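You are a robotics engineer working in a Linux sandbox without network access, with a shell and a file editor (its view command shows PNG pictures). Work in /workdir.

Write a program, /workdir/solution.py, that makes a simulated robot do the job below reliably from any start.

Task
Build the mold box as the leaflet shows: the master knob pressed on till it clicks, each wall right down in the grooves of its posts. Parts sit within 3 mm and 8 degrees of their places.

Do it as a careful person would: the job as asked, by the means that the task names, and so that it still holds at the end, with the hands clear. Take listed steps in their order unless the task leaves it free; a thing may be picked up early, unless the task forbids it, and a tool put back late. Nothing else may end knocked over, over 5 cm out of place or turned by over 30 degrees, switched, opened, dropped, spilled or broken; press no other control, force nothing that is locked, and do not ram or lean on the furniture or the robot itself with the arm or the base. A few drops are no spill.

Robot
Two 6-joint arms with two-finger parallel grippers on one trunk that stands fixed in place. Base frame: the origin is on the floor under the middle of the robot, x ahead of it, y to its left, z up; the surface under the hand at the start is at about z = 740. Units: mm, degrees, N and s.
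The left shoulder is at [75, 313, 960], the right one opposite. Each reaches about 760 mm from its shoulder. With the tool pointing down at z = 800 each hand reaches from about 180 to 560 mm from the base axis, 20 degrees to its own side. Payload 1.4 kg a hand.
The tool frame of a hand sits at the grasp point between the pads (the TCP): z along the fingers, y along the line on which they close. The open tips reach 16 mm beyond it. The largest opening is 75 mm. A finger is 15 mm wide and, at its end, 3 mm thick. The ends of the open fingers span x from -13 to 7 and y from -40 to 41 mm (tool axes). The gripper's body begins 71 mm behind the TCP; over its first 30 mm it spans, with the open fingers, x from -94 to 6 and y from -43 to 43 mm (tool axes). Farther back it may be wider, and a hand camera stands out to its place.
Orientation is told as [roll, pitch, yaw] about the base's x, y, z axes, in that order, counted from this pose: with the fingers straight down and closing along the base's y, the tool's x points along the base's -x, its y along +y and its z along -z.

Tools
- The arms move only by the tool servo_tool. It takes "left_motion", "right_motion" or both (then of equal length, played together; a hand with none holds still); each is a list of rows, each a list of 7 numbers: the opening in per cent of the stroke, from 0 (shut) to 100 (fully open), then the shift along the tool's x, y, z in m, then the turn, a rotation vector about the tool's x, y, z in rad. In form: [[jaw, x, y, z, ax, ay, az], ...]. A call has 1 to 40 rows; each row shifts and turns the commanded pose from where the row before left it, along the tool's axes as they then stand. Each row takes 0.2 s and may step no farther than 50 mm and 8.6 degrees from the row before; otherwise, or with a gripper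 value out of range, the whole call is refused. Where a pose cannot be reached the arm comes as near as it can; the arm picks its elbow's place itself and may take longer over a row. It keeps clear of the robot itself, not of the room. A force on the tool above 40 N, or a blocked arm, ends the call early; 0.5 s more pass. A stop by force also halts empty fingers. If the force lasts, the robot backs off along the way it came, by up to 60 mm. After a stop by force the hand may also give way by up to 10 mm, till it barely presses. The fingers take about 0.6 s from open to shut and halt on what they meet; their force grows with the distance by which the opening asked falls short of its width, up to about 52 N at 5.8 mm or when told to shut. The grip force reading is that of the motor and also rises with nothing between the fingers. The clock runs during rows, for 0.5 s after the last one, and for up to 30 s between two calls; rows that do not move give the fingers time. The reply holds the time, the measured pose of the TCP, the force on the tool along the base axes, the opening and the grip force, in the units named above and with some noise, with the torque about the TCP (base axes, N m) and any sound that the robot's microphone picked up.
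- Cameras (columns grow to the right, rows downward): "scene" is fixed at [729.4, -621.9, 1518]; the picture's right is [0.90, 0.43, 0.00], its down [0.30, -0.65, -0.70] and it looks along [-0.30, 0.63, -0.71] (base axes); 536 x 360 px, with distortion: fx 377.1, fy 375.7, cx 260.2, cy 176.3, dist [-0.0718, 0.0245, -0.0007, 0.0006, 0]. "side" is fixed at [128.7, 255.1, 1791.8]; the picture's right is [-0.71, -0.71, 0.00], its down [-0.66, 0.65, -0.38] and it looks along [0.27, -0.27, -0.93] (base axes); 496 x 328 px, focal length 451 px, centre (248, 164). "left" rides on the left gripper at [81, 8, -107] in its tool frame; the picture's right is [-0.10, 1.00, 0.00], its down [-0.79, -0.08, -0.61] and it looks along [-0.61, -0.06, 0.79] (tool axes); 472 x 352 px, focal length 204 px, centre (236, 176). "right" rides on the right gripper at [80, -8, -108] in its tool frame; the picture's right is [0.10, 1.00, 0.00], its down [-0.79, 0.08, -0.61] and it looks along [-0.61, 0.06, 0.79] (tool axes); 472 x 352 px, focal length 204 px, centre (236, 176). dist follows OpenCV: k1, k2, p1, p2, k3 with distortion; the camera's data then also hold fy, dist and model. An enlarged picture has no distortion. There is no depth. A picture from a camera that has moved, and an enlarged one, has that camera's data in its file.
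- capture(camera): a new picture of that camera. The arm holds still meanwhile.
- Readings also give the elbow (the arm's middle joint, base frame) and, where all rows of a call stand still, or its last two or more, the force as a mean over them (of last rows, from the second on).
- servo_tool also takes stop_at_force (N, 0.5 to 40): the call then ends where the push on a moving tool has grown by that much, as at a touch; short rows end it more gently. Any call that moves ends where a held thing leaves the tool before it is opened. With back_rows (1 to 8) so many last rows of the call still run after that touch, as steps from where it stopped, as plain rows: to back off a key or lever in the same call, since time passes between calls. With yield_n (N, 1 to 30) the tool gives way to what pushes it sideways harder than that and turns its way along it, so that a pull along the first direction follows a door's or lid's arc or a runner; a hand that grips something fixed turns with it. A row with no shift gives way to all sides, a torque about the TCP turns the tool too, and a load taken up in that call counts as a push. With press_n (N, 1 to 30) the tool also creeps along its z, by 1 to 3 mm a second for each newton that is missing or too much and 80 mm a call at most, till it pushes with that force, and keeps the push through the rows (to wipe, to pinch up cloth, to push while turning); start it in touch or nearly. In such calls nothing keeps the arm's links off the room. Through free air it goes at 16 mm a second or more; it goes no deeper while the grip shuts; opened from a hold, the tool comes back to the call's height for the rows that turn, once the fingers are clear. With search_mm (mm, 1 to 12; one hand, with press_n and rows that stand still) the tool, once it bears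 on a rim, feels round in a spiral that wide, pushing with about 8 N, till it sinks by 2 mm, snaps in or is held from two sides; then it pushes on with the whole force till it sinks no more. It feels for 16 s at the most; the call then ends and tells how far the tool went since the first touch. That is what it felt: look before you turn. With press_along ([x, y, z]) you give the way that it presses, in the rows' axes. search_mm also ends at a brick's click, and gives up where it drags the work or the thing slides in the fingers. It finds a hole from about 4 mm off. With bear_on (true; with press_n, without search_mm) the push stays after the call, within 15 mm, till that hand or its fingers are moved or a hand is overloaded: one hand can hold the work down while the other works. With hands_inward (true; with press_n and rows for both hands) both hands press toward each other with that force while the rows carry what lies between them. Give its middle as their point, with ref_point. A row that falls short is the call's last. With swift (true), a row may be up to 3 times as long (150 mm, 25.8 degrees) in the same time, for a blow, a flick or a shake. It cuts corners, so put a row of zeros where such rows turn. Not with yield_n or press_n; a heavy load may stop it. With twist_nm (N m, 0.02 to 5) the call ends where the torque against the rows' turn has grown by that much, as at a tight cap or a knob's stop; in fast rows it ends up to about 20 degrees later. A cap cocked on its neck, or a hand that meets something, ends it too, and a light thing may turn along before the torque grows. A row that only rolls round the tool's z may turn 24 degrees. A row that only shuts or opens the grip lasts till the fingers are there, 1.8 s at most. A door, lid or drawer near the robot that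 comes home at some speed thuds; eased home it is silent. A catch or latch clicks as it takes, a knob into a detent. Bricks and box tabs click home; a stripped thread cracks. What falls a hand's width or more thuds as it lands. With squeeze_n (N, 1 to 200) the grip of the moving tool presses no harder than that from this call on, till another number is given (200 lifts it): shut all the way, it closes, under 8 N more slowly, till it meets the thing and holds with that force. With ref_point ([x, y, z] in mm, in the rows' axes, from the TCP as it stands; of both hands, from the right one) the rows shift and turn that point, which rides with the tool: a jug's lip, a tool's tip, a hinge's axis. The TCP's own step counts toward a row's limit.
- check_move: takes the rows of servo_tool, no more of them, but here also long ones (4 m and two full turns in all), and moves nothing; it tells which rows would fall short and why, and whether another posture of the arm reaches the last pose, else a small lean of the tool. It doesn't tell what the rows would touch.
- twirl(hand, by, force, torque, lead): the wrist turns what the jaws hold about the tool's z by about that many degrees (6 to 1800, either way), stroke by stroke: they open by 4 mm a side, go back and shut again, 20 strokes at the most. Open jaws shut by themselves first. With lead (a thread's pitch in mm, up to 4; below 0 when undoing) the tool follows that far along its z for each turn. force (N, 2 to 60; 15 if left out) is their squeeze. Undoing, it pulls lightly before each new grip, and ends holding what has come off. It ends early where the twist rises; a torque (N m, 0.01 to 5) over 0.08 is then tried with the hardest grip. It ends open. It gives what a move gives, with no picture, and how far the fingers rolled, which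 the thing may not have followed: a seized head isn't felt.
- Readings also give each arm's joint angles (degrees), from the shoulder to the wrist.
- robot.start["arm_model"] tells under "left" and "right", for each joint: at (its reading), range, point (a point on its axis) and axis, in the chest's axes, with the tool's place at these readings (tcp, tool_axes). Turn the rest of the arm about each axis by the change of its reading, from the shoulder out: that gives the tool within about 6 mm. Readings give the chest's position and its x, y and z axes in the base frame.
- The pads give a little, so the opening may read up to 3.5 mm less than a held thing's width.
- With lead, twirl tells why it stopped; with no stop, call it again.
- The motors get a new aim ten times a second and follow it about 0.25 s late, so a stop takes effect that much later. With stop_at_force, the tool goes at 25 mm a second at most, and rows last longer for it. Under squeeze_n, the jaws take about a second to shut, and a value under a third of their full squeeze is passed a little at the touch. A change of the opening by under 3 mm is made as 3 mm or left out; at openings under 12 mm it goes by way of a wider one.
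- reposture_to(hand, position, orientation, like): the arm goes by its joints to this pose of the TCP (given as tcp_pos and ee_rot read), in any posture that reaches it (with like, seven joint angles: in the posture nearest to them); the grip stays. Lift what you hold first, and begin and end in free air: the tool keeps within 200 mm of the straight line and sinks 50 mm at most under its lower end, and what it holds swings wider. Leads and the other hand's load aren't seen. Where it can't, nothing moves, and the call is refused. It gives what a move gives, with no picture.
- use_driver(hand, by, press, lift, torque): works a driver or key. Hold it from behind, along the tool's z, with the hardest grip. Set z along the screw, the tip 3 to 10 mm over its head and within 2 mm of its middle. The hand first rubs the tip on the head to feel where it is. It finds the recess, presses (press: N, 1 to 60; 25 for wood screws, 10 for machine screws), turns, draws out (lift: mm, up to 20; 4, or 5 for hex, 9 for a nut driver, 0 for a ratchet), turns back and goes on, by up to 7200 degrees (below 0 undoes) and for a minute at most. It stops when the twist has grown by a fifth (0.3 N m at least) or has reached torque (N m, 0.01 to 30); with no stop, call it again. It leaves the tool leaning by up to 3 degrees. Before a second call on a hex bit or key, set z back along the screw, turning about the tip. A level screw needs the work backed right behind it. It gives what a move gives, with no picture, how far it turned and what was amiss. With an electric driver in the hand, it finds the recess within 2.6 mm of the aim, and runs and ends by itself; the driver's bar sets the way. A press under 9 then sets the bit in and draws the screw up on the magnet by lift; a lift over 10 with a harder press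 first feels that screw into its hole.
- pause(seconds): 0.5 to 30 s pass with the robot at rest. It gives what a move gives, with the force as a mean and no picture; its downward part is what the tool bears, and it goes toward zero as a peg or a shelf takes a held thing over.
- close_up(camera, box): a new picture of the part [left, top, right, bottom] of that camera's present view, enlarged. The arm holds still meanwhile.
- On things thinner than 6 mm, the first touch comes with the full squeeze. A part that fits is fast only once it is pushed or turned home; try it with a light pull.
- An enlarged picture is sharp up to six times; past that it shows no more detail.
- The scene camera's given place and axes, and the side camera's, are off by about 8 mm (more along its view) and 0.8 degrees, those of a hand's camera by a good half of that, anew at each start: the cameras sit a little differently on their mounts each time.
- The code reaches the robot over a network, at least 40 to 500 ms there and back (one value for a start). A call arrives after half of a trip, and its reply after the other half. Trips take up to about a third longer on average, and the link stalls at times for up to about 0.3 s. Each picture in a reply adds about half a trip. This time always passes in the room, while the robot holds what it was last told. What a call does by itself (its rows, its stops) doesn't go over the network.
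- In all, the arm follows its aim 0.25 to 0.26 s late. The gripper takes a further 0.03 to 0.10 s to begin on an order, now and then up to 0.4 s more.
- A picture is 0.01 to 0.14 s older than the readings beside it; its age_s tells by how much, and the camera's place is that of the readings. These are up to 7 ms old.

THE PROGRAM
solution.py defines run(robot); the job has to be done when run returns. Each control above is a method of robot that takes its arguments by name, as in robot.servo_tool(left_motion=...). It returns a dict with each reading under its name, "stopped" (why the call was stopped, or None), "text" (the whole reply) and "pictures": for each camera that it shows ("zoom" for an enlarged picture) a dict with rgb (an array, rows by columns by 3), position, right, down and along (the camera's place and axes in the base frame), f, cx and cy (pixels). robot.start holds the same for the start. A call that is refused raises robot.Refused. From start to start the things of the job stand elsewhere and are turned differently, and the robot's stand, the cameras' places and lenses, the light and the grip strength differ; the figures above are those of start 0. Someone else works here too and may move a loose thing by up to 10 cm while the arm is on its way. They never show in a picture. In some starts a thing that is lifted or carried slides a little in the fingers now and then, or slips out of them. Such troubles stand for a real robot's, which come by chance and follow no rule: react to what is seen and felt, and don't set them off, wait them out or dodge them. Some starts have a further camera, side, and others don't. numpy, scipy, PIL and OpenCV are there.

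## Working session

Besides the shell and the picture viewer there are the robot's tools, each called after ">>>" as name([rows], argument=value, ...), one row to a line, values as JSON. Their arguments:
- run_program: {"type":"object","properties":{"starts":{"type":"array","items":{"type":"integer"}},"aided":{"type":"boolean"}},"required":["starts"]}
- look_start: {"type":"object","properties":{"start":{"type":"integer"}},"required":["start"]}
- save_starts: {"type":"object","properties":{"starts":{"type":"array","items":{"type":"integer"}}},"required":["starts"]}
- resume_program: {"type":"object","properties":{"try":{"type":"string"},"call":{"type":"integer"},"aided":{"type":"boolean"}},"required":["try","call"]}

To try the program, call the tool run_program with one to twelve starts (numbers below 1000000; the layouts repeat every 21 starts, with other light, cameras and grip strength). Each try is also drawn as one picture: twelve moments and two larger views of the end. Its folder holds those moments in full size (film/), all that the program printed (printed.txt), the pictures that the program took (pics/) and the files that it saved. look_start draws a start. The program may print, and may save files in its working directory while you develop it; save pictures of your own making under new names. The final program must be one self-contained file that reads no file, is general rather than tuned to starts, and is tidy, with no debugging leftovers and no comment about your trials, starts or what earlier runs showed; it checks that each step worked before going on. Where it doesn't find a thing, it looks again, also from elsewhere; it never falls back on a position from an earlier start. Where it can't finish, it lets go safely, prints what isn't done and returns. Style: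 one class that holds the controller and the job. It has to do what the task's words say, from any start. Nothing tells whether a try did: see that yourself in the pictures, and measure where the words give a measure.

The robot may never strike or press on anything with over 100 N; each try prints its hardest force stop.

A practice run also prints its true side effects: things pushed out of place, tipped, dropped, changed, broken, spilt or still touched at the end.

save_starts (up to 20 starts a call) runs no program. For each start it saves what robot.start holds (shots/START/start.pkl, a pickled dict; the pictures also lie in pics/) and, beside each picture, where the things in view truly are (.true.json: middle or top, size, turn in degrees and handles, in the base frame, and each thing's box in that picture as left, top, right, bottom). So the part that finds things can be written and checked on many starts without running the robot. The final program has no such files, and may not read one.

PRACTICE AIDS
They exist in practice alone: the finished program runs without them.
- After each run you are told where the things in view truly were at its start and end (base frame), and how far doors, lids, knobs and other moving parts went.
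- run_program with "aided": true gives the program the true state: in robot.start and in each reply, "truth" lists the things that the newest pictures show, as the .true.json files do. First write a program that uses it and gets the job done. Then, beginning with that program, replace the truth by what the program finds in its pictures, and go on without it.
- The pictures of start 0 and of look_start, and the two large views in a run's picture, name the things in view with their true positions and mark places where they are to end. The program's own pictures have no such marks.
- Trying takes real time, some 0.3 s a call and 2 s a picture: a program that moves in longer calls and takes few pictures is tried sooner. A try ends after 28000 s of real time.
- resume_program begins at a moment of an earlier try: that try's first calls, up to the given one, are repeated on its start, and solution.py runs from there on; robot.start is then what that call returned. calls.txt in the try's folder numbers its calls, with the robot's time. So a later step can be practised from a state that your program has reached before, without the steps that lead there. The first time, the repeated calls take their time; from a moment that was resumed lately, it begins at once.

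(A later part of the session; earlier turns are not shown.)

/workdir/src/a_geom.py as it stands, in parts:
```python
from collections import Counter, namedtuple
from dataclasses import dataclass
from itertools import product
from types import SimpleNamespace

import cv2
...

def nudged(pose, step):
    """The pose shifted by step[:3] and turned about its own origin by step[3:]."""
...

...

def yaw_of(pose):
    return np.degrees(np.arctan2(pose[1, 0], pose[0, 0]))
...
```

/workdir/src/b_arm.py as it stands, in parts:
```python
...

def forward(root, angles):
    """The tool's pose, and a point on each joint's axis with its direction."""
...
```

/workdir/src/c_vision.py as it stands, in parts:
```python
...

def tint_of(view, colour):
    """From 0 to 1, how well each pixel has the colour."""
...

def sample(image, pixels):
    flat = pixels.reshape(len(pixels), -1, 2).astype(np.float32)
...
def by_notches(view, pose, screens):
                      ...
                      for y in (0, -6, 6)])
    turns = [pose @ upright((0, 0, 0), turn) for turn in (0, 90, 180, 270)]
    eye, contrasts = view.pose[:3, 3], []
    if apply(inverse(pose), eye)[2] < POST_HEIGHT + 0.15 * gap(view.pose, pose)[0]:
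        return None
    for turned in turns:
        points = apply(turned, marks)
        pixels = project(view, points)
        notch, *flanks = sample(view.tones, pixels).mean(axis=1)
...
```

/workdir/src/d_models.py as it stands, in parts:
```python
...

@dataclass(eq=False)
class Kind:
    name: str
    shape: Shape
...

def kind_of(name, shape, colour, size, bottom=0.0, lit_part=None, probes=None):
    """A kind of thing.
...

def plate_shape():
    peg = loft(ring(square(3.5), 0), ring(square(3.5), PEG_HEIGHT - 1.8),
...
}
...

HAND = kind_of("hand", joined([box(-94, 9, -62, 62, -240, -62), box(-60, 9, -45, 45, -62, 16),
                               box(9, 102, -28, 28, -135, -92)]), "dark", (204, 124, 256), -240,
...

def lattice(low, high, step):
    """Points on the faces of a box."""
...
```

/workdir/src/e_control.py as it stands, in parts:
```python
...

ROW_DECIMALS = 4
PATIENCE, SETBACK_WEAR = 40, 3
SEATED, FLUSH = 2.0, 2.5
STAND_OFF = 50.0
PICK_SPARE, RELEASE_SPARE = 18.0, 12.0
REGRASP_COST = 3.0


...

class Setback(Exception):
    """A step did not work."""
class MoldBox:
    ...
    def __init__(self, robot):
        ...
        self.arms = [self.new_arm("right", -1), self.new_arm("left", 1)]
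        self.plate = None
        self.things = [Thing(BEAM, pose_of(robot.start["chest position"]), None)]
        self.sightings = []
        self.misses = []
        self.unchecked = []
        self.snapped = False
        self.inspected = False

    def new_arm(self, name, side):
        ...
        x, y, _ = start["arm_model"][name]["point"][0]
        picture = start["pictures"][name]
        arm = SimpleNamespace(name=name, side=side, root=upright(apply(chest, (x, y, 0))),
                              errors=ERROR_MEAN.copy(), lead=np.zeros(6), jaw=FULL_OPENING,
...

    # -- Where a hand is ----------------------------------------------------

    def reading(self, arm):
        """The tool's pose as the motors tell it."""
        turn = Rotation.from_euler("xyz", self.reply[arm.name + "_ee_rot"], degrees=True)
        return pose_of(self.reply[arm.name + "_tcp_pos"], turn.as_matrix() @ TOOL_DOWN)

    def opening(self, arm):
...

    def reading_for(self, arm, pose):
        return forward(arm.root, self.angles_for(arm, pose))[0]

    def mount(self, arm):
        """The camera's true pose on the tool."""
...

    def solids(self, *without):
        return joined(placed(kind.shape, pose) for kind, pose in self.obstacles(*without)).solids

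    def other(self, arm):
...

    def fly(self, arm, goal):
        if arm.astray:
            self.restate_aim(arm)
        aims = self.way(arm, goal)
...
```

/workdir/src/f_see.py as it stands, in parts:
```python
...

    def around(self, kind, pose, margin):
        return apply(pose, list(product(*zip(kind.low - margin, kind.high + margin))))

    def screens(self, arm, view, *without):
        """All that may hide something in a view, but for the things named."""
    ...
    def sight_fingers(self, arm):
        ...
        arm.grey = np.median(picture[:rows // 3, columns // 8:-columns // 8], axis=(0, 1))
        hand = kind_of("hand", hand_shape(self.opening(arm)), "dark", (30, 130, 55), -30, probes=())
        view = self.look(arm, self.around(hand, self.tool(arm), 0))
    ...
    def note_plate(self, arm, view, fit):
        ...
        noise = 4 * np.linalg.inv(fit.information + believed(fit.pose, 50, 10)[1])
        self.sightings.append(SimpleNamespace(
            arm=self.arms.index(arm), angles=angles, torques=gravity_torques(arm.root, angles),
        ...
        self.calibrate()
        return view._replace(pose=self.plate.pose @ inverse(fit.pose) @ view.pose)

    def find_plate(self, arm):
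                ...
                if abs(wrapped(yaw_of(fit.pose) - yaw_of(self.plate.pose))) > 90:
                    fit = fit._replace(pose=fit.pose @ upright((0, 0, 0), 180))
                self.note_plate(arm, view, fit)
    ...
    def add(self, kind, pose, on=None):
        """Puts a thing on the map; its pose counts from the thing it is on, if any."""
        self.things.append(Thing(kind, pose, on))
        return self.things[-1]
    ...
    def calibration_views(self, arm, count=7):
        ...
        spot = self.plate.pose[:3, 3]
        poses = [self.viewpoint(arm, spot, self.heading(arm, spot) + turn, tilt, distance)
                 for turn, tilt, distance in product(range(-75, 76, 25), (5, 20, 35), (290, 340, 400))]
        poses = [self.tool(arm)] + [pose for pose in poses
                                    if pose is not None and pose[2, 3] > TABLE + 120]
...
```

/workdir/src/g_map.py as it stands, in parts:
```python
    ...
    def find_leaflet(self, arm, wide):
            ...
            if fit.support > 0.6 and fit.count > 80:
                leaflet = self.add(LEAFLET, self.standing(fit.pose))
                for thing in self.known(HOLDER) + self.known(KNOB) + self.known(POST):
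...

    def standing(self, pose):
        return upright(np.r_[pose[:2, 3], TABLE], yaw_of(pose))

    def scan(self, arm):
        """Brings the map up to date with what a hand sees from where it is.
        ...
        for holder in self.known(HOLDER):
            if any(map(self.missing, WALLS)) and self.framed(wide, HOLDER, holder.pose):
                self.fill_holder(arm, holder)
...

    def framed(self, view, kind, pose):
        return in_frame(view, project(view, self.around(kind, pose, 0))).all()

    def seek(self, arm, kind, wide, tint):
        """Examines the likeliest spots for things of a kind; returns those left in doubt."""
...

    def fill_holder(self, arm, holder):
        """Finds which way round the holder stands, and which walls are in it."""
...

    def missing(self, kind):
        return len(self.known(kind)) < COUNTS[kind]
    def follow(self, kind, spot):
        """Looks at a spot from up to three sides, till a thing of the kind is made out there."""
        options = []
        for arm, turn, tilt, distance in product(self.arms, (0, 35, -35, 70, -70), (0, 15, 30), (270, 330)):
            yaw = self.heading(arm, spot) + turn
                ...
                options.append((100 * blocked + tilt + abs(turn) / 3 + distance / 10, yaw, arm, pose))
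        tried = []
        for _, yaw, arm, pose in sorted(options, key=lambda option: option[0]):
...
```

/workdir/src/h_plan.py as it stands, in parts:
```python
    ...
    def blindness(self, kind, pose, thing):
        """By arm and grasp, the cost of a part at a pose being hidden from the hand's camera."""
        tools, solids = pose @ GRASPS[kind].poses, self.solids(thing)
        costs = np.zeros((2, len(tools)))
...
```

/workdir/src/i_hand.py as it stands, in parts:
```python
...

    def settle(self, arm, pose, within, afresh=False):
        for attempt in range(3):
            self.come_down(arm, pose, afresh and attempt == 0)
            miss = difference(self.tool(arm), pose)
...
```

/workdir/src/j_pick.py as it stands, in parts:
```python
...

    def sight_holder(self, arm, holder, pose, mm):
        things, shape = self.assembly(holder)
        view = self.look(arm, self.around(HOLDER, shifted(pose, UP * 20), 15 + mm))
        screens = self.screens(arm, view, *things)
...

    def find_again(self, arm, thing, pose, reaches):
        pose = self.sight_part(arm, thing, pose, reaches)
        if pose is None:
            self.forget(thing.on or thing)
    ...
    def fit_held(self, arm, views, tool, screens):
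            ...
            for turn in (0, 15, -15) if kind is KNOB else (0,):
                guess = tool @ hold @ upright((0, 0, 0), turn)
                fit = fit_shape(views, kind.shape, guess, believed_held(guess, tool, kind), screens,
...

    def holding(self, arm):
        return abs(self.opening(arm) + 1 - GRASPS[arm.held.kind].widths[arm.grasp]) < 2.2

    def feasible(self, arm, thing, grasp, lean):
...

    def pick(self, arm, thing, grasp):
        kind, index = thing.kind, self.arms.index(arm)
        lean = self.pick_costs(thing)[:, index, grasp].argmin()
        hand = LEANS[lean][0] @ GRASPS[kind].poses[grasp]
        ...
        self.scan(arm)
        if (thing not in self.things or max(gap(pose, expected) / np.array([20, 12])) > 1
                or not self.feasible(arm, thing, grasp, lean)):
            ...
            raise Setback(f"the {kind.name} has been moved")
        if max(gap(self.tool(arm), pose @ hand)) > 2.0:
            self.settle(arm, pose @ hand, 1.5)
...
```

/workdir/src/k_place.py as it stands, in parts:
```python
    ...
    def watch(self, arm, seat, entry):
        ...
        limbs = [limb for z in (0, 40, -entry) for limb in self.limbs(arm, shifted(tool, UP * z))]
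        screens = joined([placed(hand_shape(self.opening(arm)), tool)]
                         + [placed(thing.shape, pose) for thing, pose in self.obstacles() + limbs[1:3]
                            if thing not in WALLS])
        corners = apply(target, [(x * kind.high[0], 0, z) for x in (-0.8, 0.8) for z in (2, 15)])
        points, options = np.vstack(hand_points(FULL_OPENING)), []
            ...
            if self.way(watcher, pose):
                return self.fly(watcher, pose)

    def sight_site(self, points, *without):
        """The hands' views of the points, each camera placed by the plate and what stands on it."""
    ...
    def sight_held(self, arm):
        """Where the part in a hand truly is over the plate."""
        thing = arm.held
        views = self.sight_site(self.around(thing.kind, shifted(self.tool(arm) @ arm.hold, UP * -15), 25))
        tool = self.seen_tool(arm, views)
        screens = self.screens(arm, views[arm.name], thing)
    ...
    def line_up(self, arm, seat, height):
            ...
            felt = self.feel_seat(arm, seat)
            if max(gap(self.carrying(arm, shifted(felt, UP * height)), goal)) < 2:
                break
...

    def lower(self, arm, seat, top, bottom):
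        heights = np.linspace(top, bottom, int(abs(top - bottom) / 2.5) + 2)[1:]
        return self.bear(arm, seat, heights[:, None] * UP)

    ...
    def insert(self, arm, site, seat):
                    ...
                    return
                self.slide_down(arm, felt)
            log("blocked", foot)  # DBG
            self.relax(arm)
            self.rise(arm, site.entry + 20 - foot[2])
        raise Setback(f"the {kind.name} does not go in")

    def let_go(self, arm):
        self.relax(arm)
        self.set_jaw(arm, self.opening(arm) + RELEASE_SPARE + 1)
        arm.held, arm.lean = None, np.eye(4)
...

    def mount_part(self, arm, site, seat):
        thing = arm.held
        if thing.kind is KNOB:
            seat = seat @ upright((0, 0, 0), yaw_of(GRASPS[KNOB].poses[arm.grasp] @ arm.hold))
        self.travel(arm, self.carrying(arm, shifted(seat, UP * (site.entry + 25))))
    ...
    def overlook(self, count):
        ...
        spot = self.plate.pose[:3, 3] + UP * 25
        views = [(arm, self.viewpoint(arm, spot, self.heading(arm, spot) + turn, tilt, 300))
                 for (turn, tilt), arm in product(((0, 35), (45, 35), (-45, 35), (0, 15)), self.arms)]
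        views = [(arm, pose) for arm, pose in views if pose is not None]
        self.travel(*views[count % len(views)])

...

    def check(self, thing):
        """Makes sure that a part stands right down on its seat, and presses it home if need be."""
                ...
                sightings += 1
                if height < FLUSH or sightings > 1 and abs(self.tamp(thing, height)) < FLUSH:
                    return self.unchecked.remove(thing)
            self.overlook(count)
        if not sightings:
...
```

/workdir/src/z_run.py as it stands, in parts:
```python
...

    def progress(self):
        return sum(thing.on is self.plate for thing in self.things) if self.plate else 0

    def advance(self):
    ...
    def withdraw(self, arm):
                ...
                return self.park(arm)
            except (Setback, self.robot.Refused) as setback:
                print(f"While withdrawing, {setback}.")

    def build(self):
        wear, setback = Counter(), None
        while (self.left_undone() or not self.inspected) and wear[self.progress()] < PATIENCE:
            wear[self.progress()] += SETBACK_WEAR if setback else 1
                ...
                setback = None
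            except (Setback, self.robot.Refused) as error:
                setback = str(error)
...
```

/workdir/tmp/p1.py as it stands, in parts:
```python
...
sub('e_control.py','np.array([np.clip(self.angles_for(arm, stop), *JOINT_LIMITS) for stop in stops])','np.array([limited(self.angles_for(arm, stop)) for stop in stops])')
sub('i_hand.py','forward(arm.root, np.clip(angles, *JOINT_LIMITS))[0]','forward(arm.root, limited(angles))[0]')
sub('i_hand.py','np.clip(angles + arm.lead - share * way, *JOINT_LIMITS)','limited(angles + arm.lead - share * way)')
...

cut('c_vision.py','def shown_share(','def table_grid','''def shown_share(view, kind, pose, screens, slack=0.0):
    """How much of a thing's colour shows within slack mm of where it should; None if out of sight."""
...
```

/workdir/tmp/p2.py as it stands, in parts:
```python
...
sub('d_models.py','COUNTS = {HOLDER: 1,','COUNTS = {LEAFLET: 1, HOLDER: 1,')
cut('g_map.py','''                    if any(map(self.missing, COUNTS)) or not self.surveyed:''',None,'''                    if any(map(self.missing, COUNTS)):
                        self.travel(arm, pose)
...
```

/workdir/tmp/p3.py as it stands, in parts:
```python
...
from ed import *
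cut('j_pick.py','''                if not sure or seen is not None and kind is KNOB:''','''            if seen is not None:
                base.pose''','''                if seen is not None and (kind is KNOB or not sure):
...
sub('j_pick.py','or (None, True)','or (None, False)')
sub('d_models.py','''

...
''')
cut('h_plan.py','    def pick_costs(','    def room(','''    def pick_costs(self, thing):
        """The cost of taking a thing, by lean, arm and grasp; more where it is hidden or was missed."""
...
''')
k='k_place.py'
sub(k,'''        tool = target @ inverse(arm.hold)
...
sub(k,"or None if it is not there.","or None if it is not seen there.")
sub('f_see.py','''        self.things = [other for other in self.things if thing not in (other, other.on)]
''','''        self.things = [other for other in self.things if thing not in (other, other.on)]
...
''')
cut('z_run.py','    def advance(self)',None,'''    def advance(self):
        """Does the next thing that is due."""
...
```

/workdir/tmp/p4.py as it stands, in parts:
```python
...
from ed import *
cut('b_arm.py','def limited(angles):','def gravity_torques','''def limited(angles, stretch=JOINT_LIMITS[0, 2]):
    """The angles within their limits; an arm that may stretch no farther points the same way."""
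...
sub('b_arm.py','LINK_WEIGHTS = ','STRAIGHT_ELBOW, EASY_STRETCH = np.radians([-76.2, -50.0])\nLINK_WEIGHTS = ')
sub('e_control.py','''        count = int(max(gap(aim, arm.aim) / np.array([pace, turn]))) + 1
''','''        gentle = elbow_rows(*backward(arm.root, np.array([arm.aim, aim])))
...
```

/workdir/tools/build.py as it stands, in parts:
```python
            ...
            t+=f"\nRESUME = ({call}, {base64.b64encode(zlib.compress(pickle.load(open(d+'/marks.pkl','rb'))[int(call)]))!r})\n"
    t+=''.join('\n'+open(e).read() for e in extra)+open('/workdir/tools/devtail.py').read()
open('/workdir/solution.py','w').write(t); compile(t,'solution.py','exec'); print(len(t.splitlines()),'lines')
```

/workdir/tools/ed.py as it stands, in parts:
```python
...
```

```bash
cd /workdir; cp -r src tmp/src_bak6; cat > tmp/e.py <<'E'
import sys; sys.path.insert(0,'/workdir/tools')
from ed import *
cut('g_map.py','    def fill_holder(','    def missing(','''    def walls_in(self, view, pose, screens):
        """The walls that show in a holder at a pose: the merit, slot and kind of each."""
        pose = fit_shape([view], HOLDER.shape, pose, believed(pose, 4, 1), NOTHING, (6, 4, 2)).pose
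        walls = []
        for y, kind in SLOTS:
            guess = pose @ pose_of((0, y, SLOT_FLOOR))
            fit = fit_shape([view], kind.shape, guess, believed(guess, 1, 1),
                            joined([screens, placed(HOLDER.shape, pose)]), (3, 2))
            show("in holder", view, kind.shape, fit, screens)  # DBG
            if fit.support > 0.5 and (shown_share(view, kind, fit.pose, screens, 6) or 0) > 0.1:
                walls.append((merit_of(fit), y, kind))
        return walls

    def fill_holder(self, arm, holder):
        """Finds which way round the holder stands, and which walls are in it."""
        self.things = [thing for thing in self.things if thing.on is not holder]
        view = self.look(arm, self.around(HOLDER, shifted(holder.pose, UP * 20), 25))
        screens = self.screens(arm, view, holder)
        poses = [holder.pose @ upright((0, 0, 0), turn) for turn in (0, 180)]
        ways = [(pose, self.walls_in(view, pose, screens)) for pose in poses]
        log("holder ways", [[round(wall[0]) for wall in walls] for _, walls in ways])  # DBG
        holder.pose, walls = max(ways, key=lambda way: sum(wall[0] for wall in way[1]))
        for _, y, kind in sorted(walls, reverse=True):
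            if self.missing(kind):
                self.add(kind, pose_of((0, y, SLOT_FLOOR)), holder)
        if not walls:
            self.forget(holder)

''')
sub('k_place.py','''        self.slide_down(arm, felt)
        height = self.offset(arm, felt)[2]
        self.relax(arm)
''','''        self.slide_down(arm, felt)
        if thing.kind is KNOB:
            self.snap_on(arm, felt)
        height = self.offset(arm, felt)[2]
        self.relax(arm)
''')
sub('k_place.py','''    def check(self, thing):''','''    def home(self, thing, height):
        """Whether a part that stands so high over its seat is right down; the knob has to click."""
        return abs(height) < FLUSH and (self.snapped or thing.kind is not KNOB)

    def check(self, thing):''')
sub('k_place.py','''                if height < FLUSH or sightings > 1 and abs(self.tamp(thing, height)) < FLUSH:
                    return self.unchecked.remove(thing)
''','''                if self.home(thing, max(height, 0)) or (
                        sightings > 1 and self.home(thing, self.tamp(thing, height))):
                    self.unchecked.remove(thing)
                    return
''')
sub('a_geom.py','''from collections import Counter, namedtuple
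from dataclasses import dataclass
from itertools import product
from types import SimpleNamespace
''','''"""Builds the mold box in the leaflet's order: knob, four posts, long walls, short walls.

The arms are soft and their readings are off by degrees, so each is first calibrated on the base
plate with its hand camera. The parts are found by fitting their shapes to pictures. One hand
takes a part and lines it up over its place while the other watches from the side; the part is
felt in and pressed home, and a last look makes sure that it stands right down.
"""

from collections import Counter, namedtuple
from dataclasses import make_dataclass
from itertools import product
''')
cut('d_models.py','''
@dataclass(eq=False)
class Kind:''','def kind_of(','''Kind = make_dataclass("Kind", "name shape colour low high outlines probes".split(), eq=False)


''')
cut('e_control.py','''
@dataclass(eq=False)
class Thing:''','class Setback','''# A thing's pose counts from the thing that it is on, if any.
Thing = make_dataclass("Thing", "kind pose on".split(), eq=False)

# Where an arm's camera saw the plate, with the arm's angles and the torques on its joints.
Sighting = namedtuple("Sighting", "arm angles torques plate noise")

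# Where a held part goes next, how it is tipped there, and what each grasp costs from there on.
Goal = namedtuple("Goal", "seat lean costs")

Arm = make_dataclass("Arm", [
    "name", "side", "root",
    "errors",   # what its readings are off by
    "learnt",   # whether these have been found
    "mount",    # its camera's pose on the tool
    "frame",    # that camera's whole view, as the robot tells it
    "grey",     # the table's colour to that camera
    "aim",      # the commanded pose
    "astray",   # whether a stop has left that in doubt
    "lead",     # how far each joint is commanded ahead, against its friction
    "jaw",      # the commanded opening
    "held",     # the thing in the hand
    "hold",     # that thing's pose in the tool
    "grasp",    # which of its grasps that is
    "site",     # where it is bound for
    "lean",     # how it is to be tipped there
], eq=False)


''')
cut('e_control.py','''        picture = start["pictures"][name]
''','''    # -- Where a hand is''','''        aim, camera = tool_pose(start, name), camera_pose(start["pictures"][name])
        mount, grey = inverse(aim) @ camera, np.full(3, 100.0)
        return Arm(name, side, root=upright(apply(chest, (x, y, 0))), errors=ERROR_MEAN.copy(),
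                   learnt=False, mount=mount, frame=view_of(start["pictures"][name], mount, grey),
                   grey=grey, aim=aim, astray=False, lead=np.zeros(6), jaw=FULL_OPENING,
                   held=None, hold=None, grasp=None, site=None, lean=np.eye(4))

''')
sub('e_control.py','''        """The tool's pose as the motors tell it."""
        turn = Rotation.from_euler("xyz", self.reply[arm.name + "_ee_rot"], degrees=True)
        return pose_of(self.reply[arm.name + "_tcp_pos"], turn.as_matrix() @ TOOL_DOWN)
''','''        return tool_pose(self.reply, arm.name)
''')
sub('b_arm.py','''def forward(root, angles):''','''def tool_pose(reply, name):
    """A tool's pose as the motors tell it."""
    turn = Rotation.from_euler("xyz", reply[name + "_ee_rot"], degrees=True)
    return pose_of(reply[name + "_tcp_pos"], turn.as_matrix() @ TOOL_DOWN)


def forward(root, angles):''')
sub('e_control.py','''    def reading_for(self, arm, pose):
        return forward(arm.root, self.angles_for(arm, pose))[0]

''','')
sub('f_see.py','self.sightings.append(SimpleNamespace(','self.sightings.append(Sighting(')
sub('f_see.py','''        """Puts a thing on the map; its pose counts from the thing it is on, if any."""
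''','')
E
python3 tmp/e.py; grep -n "reading_for" src/*.py; python3 tools/build.py final; awk 'length>100{print FILENAME": "FNR": "length": "$0}' solution.py; python3 -m pyflakes solution.py 2>&1 | head; python3 --version
```

```text
1935 lines
solution.py: 462: 102:     """The likeliest pose of a thing, on one of the places and in one of the rests, with its score."""
solution.py: 471: 102:             inner, outer = project(view, likely[:, None] + core), project(view, likely[:, None] + rim)
solution.py: 486: 102:     """How much of a thing's colour shows within slack mm of where it should; None if out of sight."""
solution.py: 587: 101:     dome = Shape(loft_edges(rings)[32:], solid(np.vstack([ring(circle(19.5, 12), 26.1), 30.1 * UP])))
solution.py: 647: 102: WALL_SPOTS = ((0, 38, 0.0), (10, 38, 0.3), (-10, 38, 0.5), (20, 40, 1.0), (0, 46, 2.0), (12, 47, 2.5))
solution.py: 703: 101: BEAM = kind_of("beam", box(-150, 185, -435, 435, -170, -85), "dark", (335, 870, 85), -170, probes=())
solution.py: 724: 102:     body = [lattice((-94, -62, -105), (9, 62, -68), 22), lattice((-85, -42, -210), (0, 42, -125), 45),
solution.py: 725: 101:             lattice((62, -28, -135), (102, 28, -92), 22), lattice((15, -8, -125), (60, 8, -100), 25)]
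solution.py: 871: 102:                 row = np.round(np.r_[step[:3, 3] / 1000, rotation_vector(step[:3, :3])], ROW_DECIMALS)
solution.py: 951: 104:         if gap(self.tool(arm, forward(arm.root, limited(self.angles_for(arm, goal)))[0]), goal)[0] > 15:
solution.py: 963: 103:             high = [shifted(pose, UP * (min(level - pose[2, 3], 40 + lift))) for pose in (start, goal)]
solution.py: 1009: 101:         return joined(shapes + [placed(kind.shape, pose) for kind, pose in self.obstacles(*without)])
solution.py: 1059: 102:                     self.plate = self.add(PLATE, upright(np.r_[fit.pose[:2, 3], TABLE + PLATE_HEIGHT],
solution.py: 1074: 102:             fit = max(fit, best_fit(view, PLATE, [self.plate.pose], 15, 3, screens, 30), key=merit_of)
solution.py: 1112: 103:                  for turn, tilt, distance in product(range(-75, 76, 25), (5, 20, 35), (290, 340, 400))]
solution.py: 1160: 102:         fit = best_fit(view, kind, guesses, (mm, mm, min(mm, 6)), (0.7, 0.7, degrees), screens, reach)
solution.py: 1248: 108:         for arm, turn, tilt, distance in product(self.arms, (0, 35, -35, 70, -70), (0, 15, 30), (270, 330)):
solution.py: 1253: 102:                 options.append((100 * blocked + tilt + abs(turn) / 3 + distance / 10, yaw, arm, pose))
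solution.py: 1379: 103:         """Matches the loose parts to the empty sites; returns the best move for a site of the step."""
solution.py: 1387: 104:         onward = np.array([np.min([goal.costs for goal in self.goals(site)], axis=0) for site in sites])
solution.py: 1468: 102:         fit = max((fit_shape([view], shape, guess, believed(guess, (5, 5, 2), (0.5, 0.5, 2)), screens,
solution.py: 1483: 105:                 seen, sure = self.examine(arm, kind, [pose @ upright((0, 0, 0), turn) for turn in turns],
solution.py: 1514: 102:             hold = pose_of(down * slid, rotation([0, np.radians(swing), 0])) @ squared(arm.hold, kind)
solution.py: 1551: 106:         if max(gap(pose, expected) / np.array([8, 12])) > 1 or not self.feasible(arm, thing, grasp, lean):
solution.py: 1571: 102:                          + [placed(thing.shape, pose) for thing, pose in self.obstacles() + limbs[1:3]
solution.py: 1604: 101:                 views[arm.name] = view._replace(pose=self.plate.pose @ inverse(fit.pose) @ view.pose)
solution.py: 1616: 106:         views = self.sight_site(self.around(thing.kind, shifted(self.tool(arm) @ arm.hold, UP * -15), 25))
solution.py: 1636: 101:         screens = joined([placed(hand_shape(self.opening(arm)), self.tool(arm)) for arm in self.arms]
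solution.py: 1642: 102:         return fit.pose[2, 3] - seat[2, 3] if shown and fit.support > 0.4 and fit.count > 50 else None
solution.py: 1707: 107:         """Presses the knob harder and harder till it clicks, leaning the push as the arm bears it best."""
solution.py: 1765: 103:         seat, arm.lean, _ = min(self.goals(site, thing), key=lambda goal: goal.costs[index, arm.grasp])
solution.py: 1796: 102:                  for (turn, tilt), arm in product(((0, 35), (45, 35), (-45, 35), (0, 15)), self.arms)]
solution.py: 1801: 101:         """Presses a part down with the tips of the shut fingers; returns how high it then stands."""
python3.13: No module named pyflakes
Python 3.13.15
```

```bash
cd /workdir; cat > tmp/e.py <<'E'
import sys; sys.path.insert(0,'/workdir/tools')
from ed import *
f='c_vision.py'
sub(f,'"""The likeliest pose of a thing, on one of the places and in one of the rests, with its score."""','"""The best score and pose of a thing that is on one of the places, in one of the rests."""')
sub(f,'''            inner, outer = project(view, likely[:, None] + core), project(view, likely[:, None] + rim)
''','''            inner, outer = (project(view, likely[:, None] + points) for points in (core, rim))
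''')
sub(f,'"""How much of a thing\'s colour shows within slack mm of where it should; None if out of sight."""','"""How much of a thing\'s colour shows within slack mm of its place; None if out of sight."""')
f='d_models.py'
sub(f,'''    dome = Shape(loft_edges(rings)[32:], solid(np.vstack([ring(circle(19.5, 12), 26.1), 30.1 * UP])))
''','''    cone = np.vstack([ring(circle(19.5, 12), 26.1), 30.1 * UP])
    dome = Shape(loft_edges(rings)[32:], solid(cone))
''')
sub(f,'''WALL_SPOTS = ((0, 38, 0.0), (10, 38, 0.3), (-10, 38, 0.5), (20, 40, 1.0), (0, 46, 2.0), (12, 47, 2.5))
''','''WALL_SPOTS = ((0, 38, 0.0), (10, 38, 0.3), (-10, 38, 0.5), (20, 40, 1.0), (0, 46, 2.0),
              (12, 47, 2.5))
''')
cut(f,'HAND = kind_of(','def lattice(','''# The robot's own bulk: a hand with its camera, the beam between the shoulders, and an arm's link.
HAND = kind_of("hand", joined([box(-94, 9, -62, 62, -240, -62), box(-60, 9, -45, 45, -62, 16),
                               box(9, 102, -28, 28, -135, -92)]), "dark", (204, 124, 256), -240)
BEAM = kind_of("beam", box(-150, 185, -435, 435, -170, -85), "dark", (335, 870, 85), -170)
LINK = kind_of("link", box(-55, 55, -55, 55, -40, 300), "dark", (110, 110, 340), -40)


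''')
sub(f,'''    body = [lattice((-94, -62, -105), (9, 62, -68), 22), lattice((-85, -42, -210), (0, 42, -125), 45),
            lattice((62, -28, -135), (102, 28, -92), 22), lattice((15, -8, -125), (60, 8, -100), 25)]
    return np.vstack(fingers), np.vstack(body)
''','''    gripper = lattice((-94, -62, -105), (9, 62, -68), 22)
    wrist = lattice((-85, -42, -210), (0, 42, -125), 45)
    camera = lattice((62, -28, -135), (102, 28, -92), 22)
    bracket = lattice((15, -8, -125), (60, 8, -100), 25)
    return np.vstack(fingers), np.vstack([gripper, wrist, camera, bracket])
''')
f='e_control.py'
sub(f,'''                row = np.round(np.r_[step[:3, 3] / 1000, rotation_vector(step[:3, :3])], ROW_DECIMALS)
''','''                row = np.round(np.r_[step[:3, 3] / 1000, rotation_vector(step[:3, :3])], 4)
''')
sub(f,'''ROW_DECIMALS = 4
PATIENCE, SETBACK_WEAR = 40, 3
SEATED, FLUSH = 2.0, 2.5
STAND_OFF = 50.0
PICK_SPARE, RELEASE_SPARE = 18.0, 12.0
REGRASP_COST = 3.0
''','''PATIENCE, SETBACK_WEAR = 40, 3  # steps allowed for each part, and how many a setback counts for
SEATED, FLUSH = 2.0, 2.5  # how high over its seat a part may seem, in the hand and once let go
STAND_OFF = 50.0  # from how high over a part the hand comes down on it
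PICK_SPARE, RELEASE_SPARE = 18.0, 12.0  # how much wider than a part the jaws open
REGRASP_COST = 3.0
''')
sub(f,'''        if gap(self.tool(arm, forward(arm.root, limited(self.angles_for(arm, goal)))[0]), goal)[0] > 15:
            return None
''','''        nearest = forward(arm.root, limited(self.angles_for(arm, goal)))[0]
        if gap(self.tool(arm, nearest), goal)[0] > 15:
            return None
''')
sub(f,'''            high = [shifted(pose, UP * (min(level - pose[2, 3], 40 + lift))) for pose in (start, goal)]
''','''            high = [shifted(end, UP * min(level - end[2, 3], 40 + lift)) for end in (start, goal)]
''')
sub(f,'''    def solids(self, *without):
        return joined(placed(kind.shape, pose) for kind, pose in self.obstacles(*without)).solids
''','''    def scene(self, *without):
        """The joint shape of these things."""
        return joined(placed(kind.shape, pose) for kind, pose in self.obstacles(*without))
''')
sub(f,'''    def fly(self, arm, goal):
''','''    def fly(self, arm, goal):
        """Takes the hand to a pose by a free way, with the other hand where it is."""
''')
f='f_see.py'
sub(f,'''        return joined(shapes + [placed(kind.shape, pose) for kind, pose in self.obstacles(*without)])
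''','''        return joined(shapes + [self.scene(*without)])
''')
sub(f,'''                    self.plate = self.add(PLATE, upright(np.r_[fit.pose[:2, 3], TABLE + PLATE_HEIGHT],
                                                         yaw_of(fit.pose)))
''','''                    self.plate = self.add(PLATE, shifted(standing(fit.pose), UP * PLATE_HEIGHT))
''')
sub(f,'''            fit = max(fit, best_fit(view, PLATE, [self.plate.pose], 15, 3, screens, 30), key=merit_of)
''','''            farther = best_fit(view, PLATE, [self.plate.pose], 15, 3, screens, 30)
            fit = max(fit, farther, key=merit_of)
''')
sub(f,'''        poses = [self.viewpoint(arm, spot, self.heading(arm, spot) + turn, tilt, distance)
                 for turn, tilt, distance in product(range(-75, 76, 25), (5, 20, 35), (290, 340, 400))]
''','''        ways = product(range(-75, 76, 25), (5, 20, 35), (290, 340, 400))
        poses = [self.viewpoint(arm, spot, self.heading(arm, spot) + turn, tilt, distance)
                 for turn, tilt, distance in ways]
''')
sub(f,'''    def around(self, kind, pose, margin):
        return apply(pose, list(product(*zip(kind.low - margin, kind.high + margin))))

''','')
sub(f,'''"dark", (30, 130, 55), -30, probes=())''','''"dark", (30, 130, 55), -30)''')
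sub('d_models.py','''def plate_shape():''','''def around(kind, pose, margin):
    """The corners of a box around a thing."""
    return apply(pose, list(product(*zip(kind.low - margin, kind.high + margin))))


def standing(pose):
    """The pose set upright on the table."""
    return upright(np.r_[pose[:2, 3], TABLE], yaw_of(pose))


def plate_shape():''')
f='g_map.py'
sub(f,'''    def standing(self, pose):
        return upright(np.r_[pose[:2, 3], TABLE], yaw_of(pose))

''','')
sub(f,'''    def framed(self, view, kind, pose):
        return in_frame(view, project(view, self.around(kind, pose, 0))).all()

''','')
sub('c_vision.py','''def sample(image, pixels):''','''def framed(view, kind, pose):
    return in_frame(view, project(view, around(kind, pose, 0))).all()


def sample(image, pixels):''')
sub(f,'''        fit = best_fit(view, kind, guesses, (mm, mm, min(mm, 6)), (0.7, 0.7, degrees), screens, reach)
''','''        fit = best_fit(view, kind, guesses, (mm, mm, min(mm, 6)), (0.7, 0.7, degrees), screens,
                       reach)
''')
cut(f,'''        options = []
        for arm, turn, tilt, distance in product(self.arms''','''        tried = []''','''        options, solids = [], self.scene().solids
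        for arm, turn, tilt, distance in product(self.arms, (0, 35, -35, 70, -70), (0, 15, 30),
                                                 (270, 330)):
            yaw = self.heading(arm, spot) + turn
            pose = self.viewpoint(arm, spot, yaw, tilt, distance)
            if pose is not None:
                blocked = hidden(apply(pose, [arm.mount[:3, 3]]), spot + UP * 20, solids)[0]
                cost = 100 * blocked + tilt + abs(turn) / 3 + distance / 10
                options.append((cost, yaw, arm, pose))
''')
f='h_plan.py'
sub(f,'self.solids(thing)','self.scene(thing).solids')
sub(f,'"""Matches the loose parts to the empty sites; returns the best move for a site of the step."""','"""Matches the loose parts to the empty sites; returns the best move for the step."""')
sub(f,'''        onward = np.array([np.min([goal.costs for goal in self.goals(site)], axis=0) for site in sites])
        costs = picks[:, None] + onward
''','''        onward = [np.min([goal.costs for goal in self.goals(site)], axis=0) for site in sites]
        costs = picks[:, None] + np.array(onward)
''')
f='j_pick.py'
sub(f,'''        fit = max((fit_shape([view], shape, guess, believed(guess, (5, 5, 2), (0.5, 0.5, 2)), screens,
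                             (10, 6, 4, 3, 2, 1.5)) for guess in (pose, rough)), key=merit_of)
''','''        fits = [fit_shape([view], shape, guess, believed(guess, (5, 5, 2), (0.5, 0.5, 2)), screens,
                          (10, 6, 4, 3, 2, 1.5)) for guess in (pose, rough)]
        fit = max(fits, key=merit_of)
''')
sub(f,'''    def sight_holder(self, arm, holder, pose, mm):
''','''    def sight_holder(self, arm, holder, pose, mm):
        """Where a hand sees the holder with its walls, within mm of a pose, or None."""
''')
sub(f,'''                seen, sure = self.examine(arm, kind, [pose @ upright((0, 0, 0), turn) for turn in turns],
                                          mm, 8, thing) or (None, False)
''','''                guesses = [turned(pose, turn) for turn in turns]
                seen, sure = self.examine(arm, kind, guesses, mm, 8, thing) or (None, False)
''')
sub(f,'''            hold = pose_of(down * slid, rotation([0, np.radians(swing), 0])) @ squared(arm.hold, kind)
''','''            slip = pose_of(down * slid, rotation([0, np.radians(swing), 0]))
''')
sub(f,'''guess = tool @ hold @ upright((0, 0, 0), turn)''','''guess = turned(tool @ slip @ squared(arm.hold, kind), turn)''')
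sub(f,'''        if max(gap(pose, expected) / np.array([8, 12])) > 1 or not self.feasible(arm, thing, grasp, lean):
''','''        if not near(pose, expected, 8, 12) or not self.feasible(arm, thing, grasp, lean):
''')
sub(f,'''max(gap(pose, expected) / np.array([20, 12])) > 1''','''not near(pose, expected, 20, 12)''')
sub(f,'''if max(gap(self.tool(arm), pose @ hand)) > 2.0:''','''if not near(self.tool(arm), pose @ hand, 2, 2):''')
sub(f,'''    def find_again(self, arm, thing, pose, reaches):
''','''    def find_again(self, arm, thing, pose, reaches):
        """Where a part is now; one that has gone is struck off the map and sought anew."""
''')
sub(f,'''    def holding(self, arm):
''','''    def holding(self, arm):
        """Whether the jaws stand as far apart as their part is wide."""
''')
sub(f,'''    def pick(self, arm, thing, grasp):
''','''    def pick(self, arm, thing, grasp):
        """Takes a part, looking at it from above and once more before the jaws shut."""
''')
sub('a_geom.py','''def nudged(pose, step):''','''def turned(pose, yaw):
    """The pose turned about its own z."""
    return pose @ upright((0, 0, 0), yaw)


def nudged(pose, step):''')
sub('a_geom.py','''def yaw_of(pose):''','''def near(pose, other, mm, degrees):
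    distance, angle = gap(pose, other)
    return distance < mm and angle < degrees


def yaw_of(pose):''')
f='k_place.py'
sub(f,'''        screens = joined([placed(hand_shape(self.opening(arm)), tool)]
                         + [placed(thing.shape, pose) for thing, pose in self.obstacles() + limbs[1:3]
                            if thing not in WALLS])
''','''        opaque = [placed(other.shape, pose) for other, pose in self.obstacles() + limbs[1:3]
                  if other not in WALLS]
        screens = joined([placed(hand_shape(self.opening(arm)), tool)] + opaque)
''')
sub(f,'''                return self.fly(watcher, pose)
''','''                self.fly(watcher, pose)
                return
''')
sub(f,'''                views[arm.name] = view._replace(pose=self.plate.pose @ inverse(fit.pose) @ view.pose)
''','''                views[arm.name] = anchored(view, fit.pose, self.plate.pose)
''')
sub('f_see.py','''        return view._replace(pose=self.plate.pose @ inverse(fit.pose) @ view.pose)
''','''        return anchored(view, fit.pose, self.plate.pose)
''')
sub('c_vision.py','''def tint_of(view, colour):''','''def anchored(view, seen, known):
    """The view from where it truly was taken, given where it shows a thing of known pose."""
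    return view._replace(pose=known @ inverse(seen) @ view.pose)


def tint_of(view, colour):''')
sub(f,'''        thing = arm.held
        views = self.sight_site(self.around(thing.kind, shifted(self.tool(arm) @ arm.hold, UP * -15), 25))
''','''        thing, below = arm.held, shifted(self.tool(arm) @ arm.hold, UP * -15)
        views = self.sight_site(self.around(thing.kind, below, 25))
''')
sub(f,'''        screens = joined([placed(hand_shape(self.opening(arm)), self.tool(arm)) for arm in self.arms]
                         + [placed(other.shape, pose) for other, pose in self.obstacles(thing)])
''','''        hands = [placed(hand_shape(self.opening(arm)), self.tool(arm)) for arm in self.arms]
        screens = joined(hands + [self.scene(thing)])
''')
sub(f,'''        return fit.pose[2, 3] - seat[2, 3] if shown and fit.support > 0.4 and fit.count > 50 else None
''','''        if not shown or fit.support <= 0.4 or fit.count <= 50:
            return None
        return fit.pose[2, 3] - seat[2, 3]
''')
sub(f,'"""Presses the knob harder and harder till it clicks, leaning the push as the arm bears it best."""','"""Presses the knob ever harder till it clicks; the push leans as the arm bears it best."""')
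sub(f,'''        seat, arm.lean, _ = min(self.goals(site, thing), key=lambda goal: goal.costs[index, arm.grasp])
''','''        goals = self.goals(site, thing)
        seat, arm.lean, _ = min(goals, key=lambda goal: goal.costs[index, arm.grasp])
''')
sub(f,'''        views = [(arm, self.viewpoint(arm, spot, self.heading(arm, spot) + turn, tilt, 300))
                 for (turn, tilt), arm in product(((0, 35), (45, 35), (-45, 35), (0, 15)), self.arms)]
        views = [(arm, pose) for arm, pose in views if pose is not None]
''','''        ways = ((0, 35), (45, 35), (-45, 35), (0, 15))
        views = [(arm, self.viewpoint(arm, spot, self.heading(arm, spot) + turn, tilt, 300))
                 for (turn, tilt), arm in product(ways, self.arms)]
        views = [(arm, pose) for arm, pose in views if pose is not None]
        if not views:
            raise Setback("no hand can look over the plate")
''')
sub(f,'"""Presses a part down with the tips of the shut fingers; returns how high it then stands."""','"""Presses a part down with the shut fingers\' tips; returns how high it then stands."""')
sub(f,'''if max(gap(self.carrying(arm, shifted(felt, UP * height)), goal)) < 2:''','''if near(self.carrying(arm, shifted(felt, UP * height)), goal, 2, 2):''')
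sub(f,'''seat = seat @ upright((0, 0, 0), yaw_of(GRASPS[KNOB].poses[arm.grasp] @ arm.hold))''','''seat = turned(seat, yaw_of(GRASPS[KNOB].poses[arm.grasp] @ arm.hold))''')
sub(f,'''    def mount_part(self, arm, site, seat):
''','''    def mount_part(self, arm, site, seat):
        """Carries the held part to the plate and fits it, with the other hand looking on."""
''')
sub(f,'''    def let_go(self, arm):
''','''    def let_go(self, arm):
        """Opens the jaws just clear of their part, and lifts the hand off it."""
''')
sub(f,'''    def lower(self, arm, seat, top, bottom):
''','''    def lower(self, arm, seat, top, bottom):
        """Takes the held part's foot slowly from one height over its seat to another."""
''')
sub('i_hand.py','''    def settle(self, arm, pose, within, afresh=False):
''','''    def settle(self, arm, pose, within, afresh=False):
        """Comes down to a true pose again and again, till the tool is within so many mm of it."""
''')
sub('f_see.py','fit.pose @ upright((0, 0, 0), 180)','turned(fit.pose, 180)')
sub('g_map.py','holder.pose @ upright((0, 0, 0), turn)','turned(holder.pose, turn)')
sub('c_vision.py','''    turns = [pose @ upright((0, 0, 0), turn) for turn in (0, 90, 180, 270)]
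''','''    turns = [turned(pose, turn) for turn in (0, 90, 180, 270)]
''')
sub('c_vision.py','''    for turned in turns:
        points = apply(turned, marks)
''','''    for way in turns:
        points = apply(way, marks)
''')
import glob,re
for n in glob.glob('/workdir/src/*.py'):
    s=open(n).read()
    s=s.replace('self.around(','around(').replace('self.standing(','standing(').replace('self.framed(','framed(')
    open(n,'w').write(s)
E
python3 tmp/e.py; python3 tools/build.py final; awk 'length>100{print FILENAME": "FNR": "length": "$0}' solution.py; grep -n "\bnear\b\|\bturned\b\|\baround\b\|\bstanding\b\|\bframed\b" solution.py | grep -v '"""\|#' | cut -c1-130
```

```text
1981 lines
59:def turned(pose, yaw):
81:def near(pose, other, mm, degrees):
332:def framed(view, kind, pose):
333:    return in_frame(view, project(view, around(kind, pose, 0))).all()
526:    turns = [turned(pose, turn) for turn in (0, 90, 180, 270)]
559:    points that have its colour, and points around it that do not.
572:def around(kind, pose, margin):
577:def standing(pose):
957:            corners = around(kind, pose, enough)
1049:        view = self.look(arm, around(hand, self.tool(arm), 0))
1083:            blank(wide, tint, around(PLATE, rough, 0))
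1087:                view = self.look(arm, around(PLATE, fit.pose, 25))
1091:                    self.plate = self.add(PLATE, shifted(standing(fit.pose), UP * PLATE_HEIGHT))
1093:                    fit = fit._replace(pose=turned(fit.pose, 180))
1100:        view = self.look(arm, around(PLATE, self.plate.pose, 25 if rough else 12))
1183:                leaflet = self.add(LEAFLET, standing(fit.pose))
1190:        view = self.look(arm, around(kind, guesses[0], 10 + mm))
1218:                    blank(wide, tint, around(kind, pose, 6))
1221:            if any(map(self.missing, WALLS)) and framed(wide, HOLDER, holder.pose):
1237:            if sure and framed(wide, kind, pose):
1238:                self.add(kind, standing(pose))
1241:            blank(wide, tint, around(kind, pose if sure else rough, 3))
1259:        view = self.look(arm, around(HOLDER, shifted(holder.pose, UP * 20), 25))
1261:        poses = [turned(holder.pose, turn) for turn in (0, 180)]
1496:        view = self.look(arm, around(HOLDER, shifted(pose, UP * 20), 15 + mm))
1516:                guesses = [turned(pose, turn) for turn in turns]
1522:                base.pose, seen = standing(seen), upright(seen[:3, 3], yaw_of(seen))
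1550:                guess = turned(tool @ slip @ squared(arm.hold, kind), turn)
1580:        if (thing not in self.things or not near(pose, expected, 20, 12)
1587:        if not near(pose, expected, 8, 12) or not self.feasible(arm, thing, grasp, lean):
1589:        if not near(self.tool(arm), pose @ hand, 2, 2):
1653:        views = self.sight_site(around(thing.kind, below, 25))
1672:        views = list(self.sight_site(around(kind, seat, 25), thing).values())
1701:            if near(self.carrying(arm, shifted(felt, UP * height)), goal, 2, 2):
1819:            seat = turned(seat, yaw_of(GRASPS[KNOB].poses[arm.grasp] @ arm.hold))
1860:        tool = self.seen_tool(arm, self.sight_site(around(thing.kind, seat, 40), thing))
```

```bash
cd /workdir; cat > tmp/e.py <<'E'
import sys; sys.path.insert(0,'/workdir/tools')
from ed import *
f='z_run.py'
sub(f,'except (Setback, self.robot.Refused) as setback:','except self.failures as setback:')
sub(f,'except (Setback, self.robot.Refused) as error:','except self.failures as error:')
sub(f,'''    def build(self):
''','''    def build(self):
        """Does step after step, trying again after a setback, till done or out of patience."""
''')
sub(f,'''    def progress(self):
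''','''    def progress(self):
        """How many parts are on the plate."""
''')
sub('e_control.py','''        self.plate = None
        self.things = [Thing(BEAM, pose_of(robot.start["chest position"]), None)]
        self.sightings = []
        self.misses = []
        self.unchecked = []
        self.snapped = False
        self.inspected = False
''','''        self.failures = (Setback, robot.Refused, np.linalg.LinAlgError)
        self.things = [Thing(BEAM, pose_of(robot.start["chest position"]), None)]
        self.plate = None
        self.sightings = []
        self.misses = []  # the arms and tool poses that did not work
        self.unchecked = []  # the parts on the plate that are yet to be seen right down
        self.snapped = False
        self.inspected = False
''')
sub('/workdir/tools/devtail.py','''    if isinstance(x, SimpleNamespace): return ("@ns", _pack(vars(x), things))
''','''    if isinstance(x, Arm): return ("@ns", _pack(vars(x), things))
    if isinstance(x, Sighting): return ("@sighting", tuple(x))
''')
sub('/workdir/tools/devtail.py','''    if x[0] == "@ns": return SimpleNamespace(**_unpack(x[1], things))
''','''    if x[0] == "@sighting": return Sighting(*x[1])
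    if x[0] == "@ns":
        d = _unpack(x[1], things); return Arm(**d) if "side" in d else Sighting(**d)
''')
sub('/workdir/tools/devtail.py','''if k not in ("robot", "reply")}''','''if k not in ("robot", "reply", "failures")}''')
sub('/workdir/tools/devtail.py','''job.robot, job.reply = robot, reply''','''job.robot, job.reply, job.failures = robot, reply, (Setback, robot.Refused)''')
E
python3 tmp/e.py; python3 tools/build.py; cat > exp/m21.py <<'E'
import sys; sys.path.insert(0,'/workdir/tools')
from replay import *
import time
for r in sys.argv[1:]:
    t=time.time(); g=replay(r,own=False); print(r,round(time.time()-t),len(g['_CALLS']),[l for l in g['_LOG'] if 'Trace' in l or 'SETBACK' in l],flush=True)
E
(python3 exp/m21.py 034_start120 034_start124 > tmp/o1.txt 2>&1 &  python3 exp/m21.py 034_start121 034_start125 > tmp/o2.txt 2>&1; wait); cat tmp/o1.txt tmp/o2.txt; grep -h checkpoint runs/034_start120/log.txt | head -12
```

```text
2095 lines
replay ended at call 75 of 412
034_start120 15 75 []
replay ended at call 158 of 546
034_start124 56 158 ['0 [122] SETBACK the left arm was stopped in row 4 (left hand): the force on the tool passed its limit at 40 N (the readings are from after the stop); the commanded pose is now the measured one']
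replay ended at call 135 of 474
034_start121 40 135 []
replay ended at call 419 of 467
034_start125 57 419 ['0 [414] SETBACK the short wall was missed']
0 [0] checkpoint 0
0 [19] checkpoint 19
0 [39] checkpoint 39
0 [80] checkpoint 80
0 [105] checkpoint 105
0 [107] checkpoint 107
0 [120] checkpoint 120
0 [145] checkpoint 145
0 [147] checkpoint 147
0 [157] checkpoint 157
0 [178] checkpoint 178
0 [180] checkpoint 180
```

```bash
cd /workdir; cat > exp/x8.py <<'E'
# test: the knob leaves the hand before it has clicked; afterwards the job is given up with a post in the hand
_so=MoldBox.snap_on; _mp=MoldBox.mount_part; _N=[0]
def so(self,arm,seat):
    if _N[0]==0:
        _N[0]=1
        self.relax(arm)
        self.robot.servo_tool(**{arm.name+"_motion":[[80,0,0,0,0,0,0]]*3})
        arm.jaw=60.0; self.send(arm,[arm.aim]*3)
        raise Setback("test drop")
    return _so(self,arm,seat)
def mp(self,arm,site,seat):
    if site.kind is POST:
        global PATIENCE
        PATIENCE=0
        raise Setback("test end")
    return _mp(self,arm,site,seat)
MoldBox.snap_on=so; MoldBox.mount_part=mp
E
python3 tools/build.py exp/x8.py resume=034_start120:80; grep "^0" runs/034_start120/log.txt | sed -n 1,30p | cut -c1-140
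```

```text
2115 lines
0 [0] checkpoint 0
0 [19] checkpoint 19
0 [39] checkpoint 39
0 [42] found knob [ 549.27 -107.73  740.34] 15.07 0.64
0 [43] found post [ 494.31 -209.63  736.47] 165.27 0.76
0 [45] found post [ 635.83 -183.77  734.97] 13.77 0.74
0 [51] found post [ 423.5  -103.58  737.78] -137.67 0.79
0 [52] found post [ 479.03 -100.75  738.53] -153.93 0.74
0 [64] found holder [492.38 226.46 740.67] 97.07 0.88
0 [65] holder ways [(28, [0.36, 0.35, 0.33, 0.88]), (56, [0.95, 0.58, 0.57, 0.62])]
0 [65] plan knob 1.03 right 24
0 [68] part knob 10 [-0.83 -2.21 -1.    0.    0.    0.  ]
0 [71] part post 12 [-1.97  3.69 -2.18  0.    0.    0.01]
0 [76] part knob 3 [0.61 1.09 0.27 0.   0.   0.  ]
0 [79] grip 39.8 57.6 [-0.08  0.7  -0.45]
0 [80] checkpoint 80
0 [80] goal knob [516.99  59.22 751.8 ] 0.0 0.52
0 [81] watch 9 0.84
0 [84] both [ 0.35  0.7  -0.6  -0.12  0.47  0.49] [ 0.7  -0.31  0.18] 0.84 168 2
0 [84] over [ 0.1  -4.09 35.34 -0.05  0.77  0.  ]
0 [88] both [-0.53 -0.23  0.42 -0.08 -0.48 -0.8 ] [ 0.47 -0.01  0.01] 0.81 155 2
0 [88] over [-1.44 -1.11 10.81 -0.43 -0.43 -0.  ]
0 [90] bear [0. 0. 5.] [0 0 0] [-0.09 -0.16  4.14] [-0.5, 0.5, 1.1]
0 [92] both [-0.69 -0.26  0.73  0.26 -0.41 -0.19] [ 0.21  0.26 -0.15] 0.74 156 2
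0 [92] over [-0.45 -0.05  4.35 -0.47 -0.3  -0.  ]
0 [93] bear [-0. -0. -1.] [0 0 0] [ 0.06 -0.33  1.77] [-1.6, -1.5, 1.7]
0 [94] bear [0.   0.   1.77] [ 0. -0. -0.] [ 0.51 -0.7   2.06] [-3.1, -2.4, 0.7]
0 [96] both [ 0.96  0.4  -1.06 -0.18  0.57  0.55] [ 0.61 -0.11  0.07] 0.83 162 2
0 [96] over [ 0.01  0.2   2.07  0.16  0.78 -0.  ]
0 [97] bear [0 0 0] [  3.82   2.89 -12.  ] [-1.2   0.43 -0.76] [-7.7, -6.6, 13.5]
```

>>> resume_program(try="034_start120", call=80)

```text
start 120: the program ran to its end; ended at 250 s after 62 calls; force stops 0; side effects: none; picture: runs/036_start120/film.png
truly, at the start (base frame, mm): corner post middle [477.0, -108.0, 765.0], turned -155.0 degrees; corner post middle [421.0, -110.0, 765.0], turned -139.0 degrees; corner post middle [629.0, -193.0, 765.0], turned 13.0 degrees; corner post middle [489.0, -217.0, 765.0], turned 164.0 degrees; long mold wall middle [431.0, 210.0, 769.0], turned -84.0 degrees; short mold wall middle [475.0, 214.0, 769.0], turned -84.0 degrees; long mold wall middle [519.0, 219.0, 769.0], turned -84.0 degrees; short mold wall middle [562.0, 224.0, 769.0], turned -84.0 degrees; master knob middle [548.0, -121.0, 755.0], turned 166.0 degrees; wall holder middle [497.0, 217.0, 748.0], turned -84.0 degrees
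truly, at the end (base frame, mm): corner post middle [332.0, -2.0, 765.0], turned 149.0 degrees; corner post middle [421.0, -110.0, 765.0], turned -139.0 degrees; corner post middle [629.0, -193.0, 765.0], turned 13.0 degrees; corner post middle [489.0, -217.0, 765.0], turned 164.0 degrees; long mold wall middle [431.0, 210.0, 769.0], turned -84.0 degrees; short mold wall middle [475.0, 214.0, 769.0], turned -84.0 degrees; long mold wall middle [519.0, 219.0, 769.0], turned -84.0 degrees; short mold wall middle [562.0, 224.0, 769.0], turned -84.0 degrees; master knob middle [519.0, 50.0, 767.0], turned 155.0 degrees; wall holder middle [497.0, 217.0, 748.0], turned -84.0 degrees
wear [4, 2, 0, 0, 0, 0, 0, 0, 0, 0]
Not done: a post is not in its place; a post is not in its place; a post is not in its place; a post is not in its place; a long wall is not in its place; a long wall is not in its place; a short wall is not in its place; a short wall is not in its place. Last setback: test end.
```

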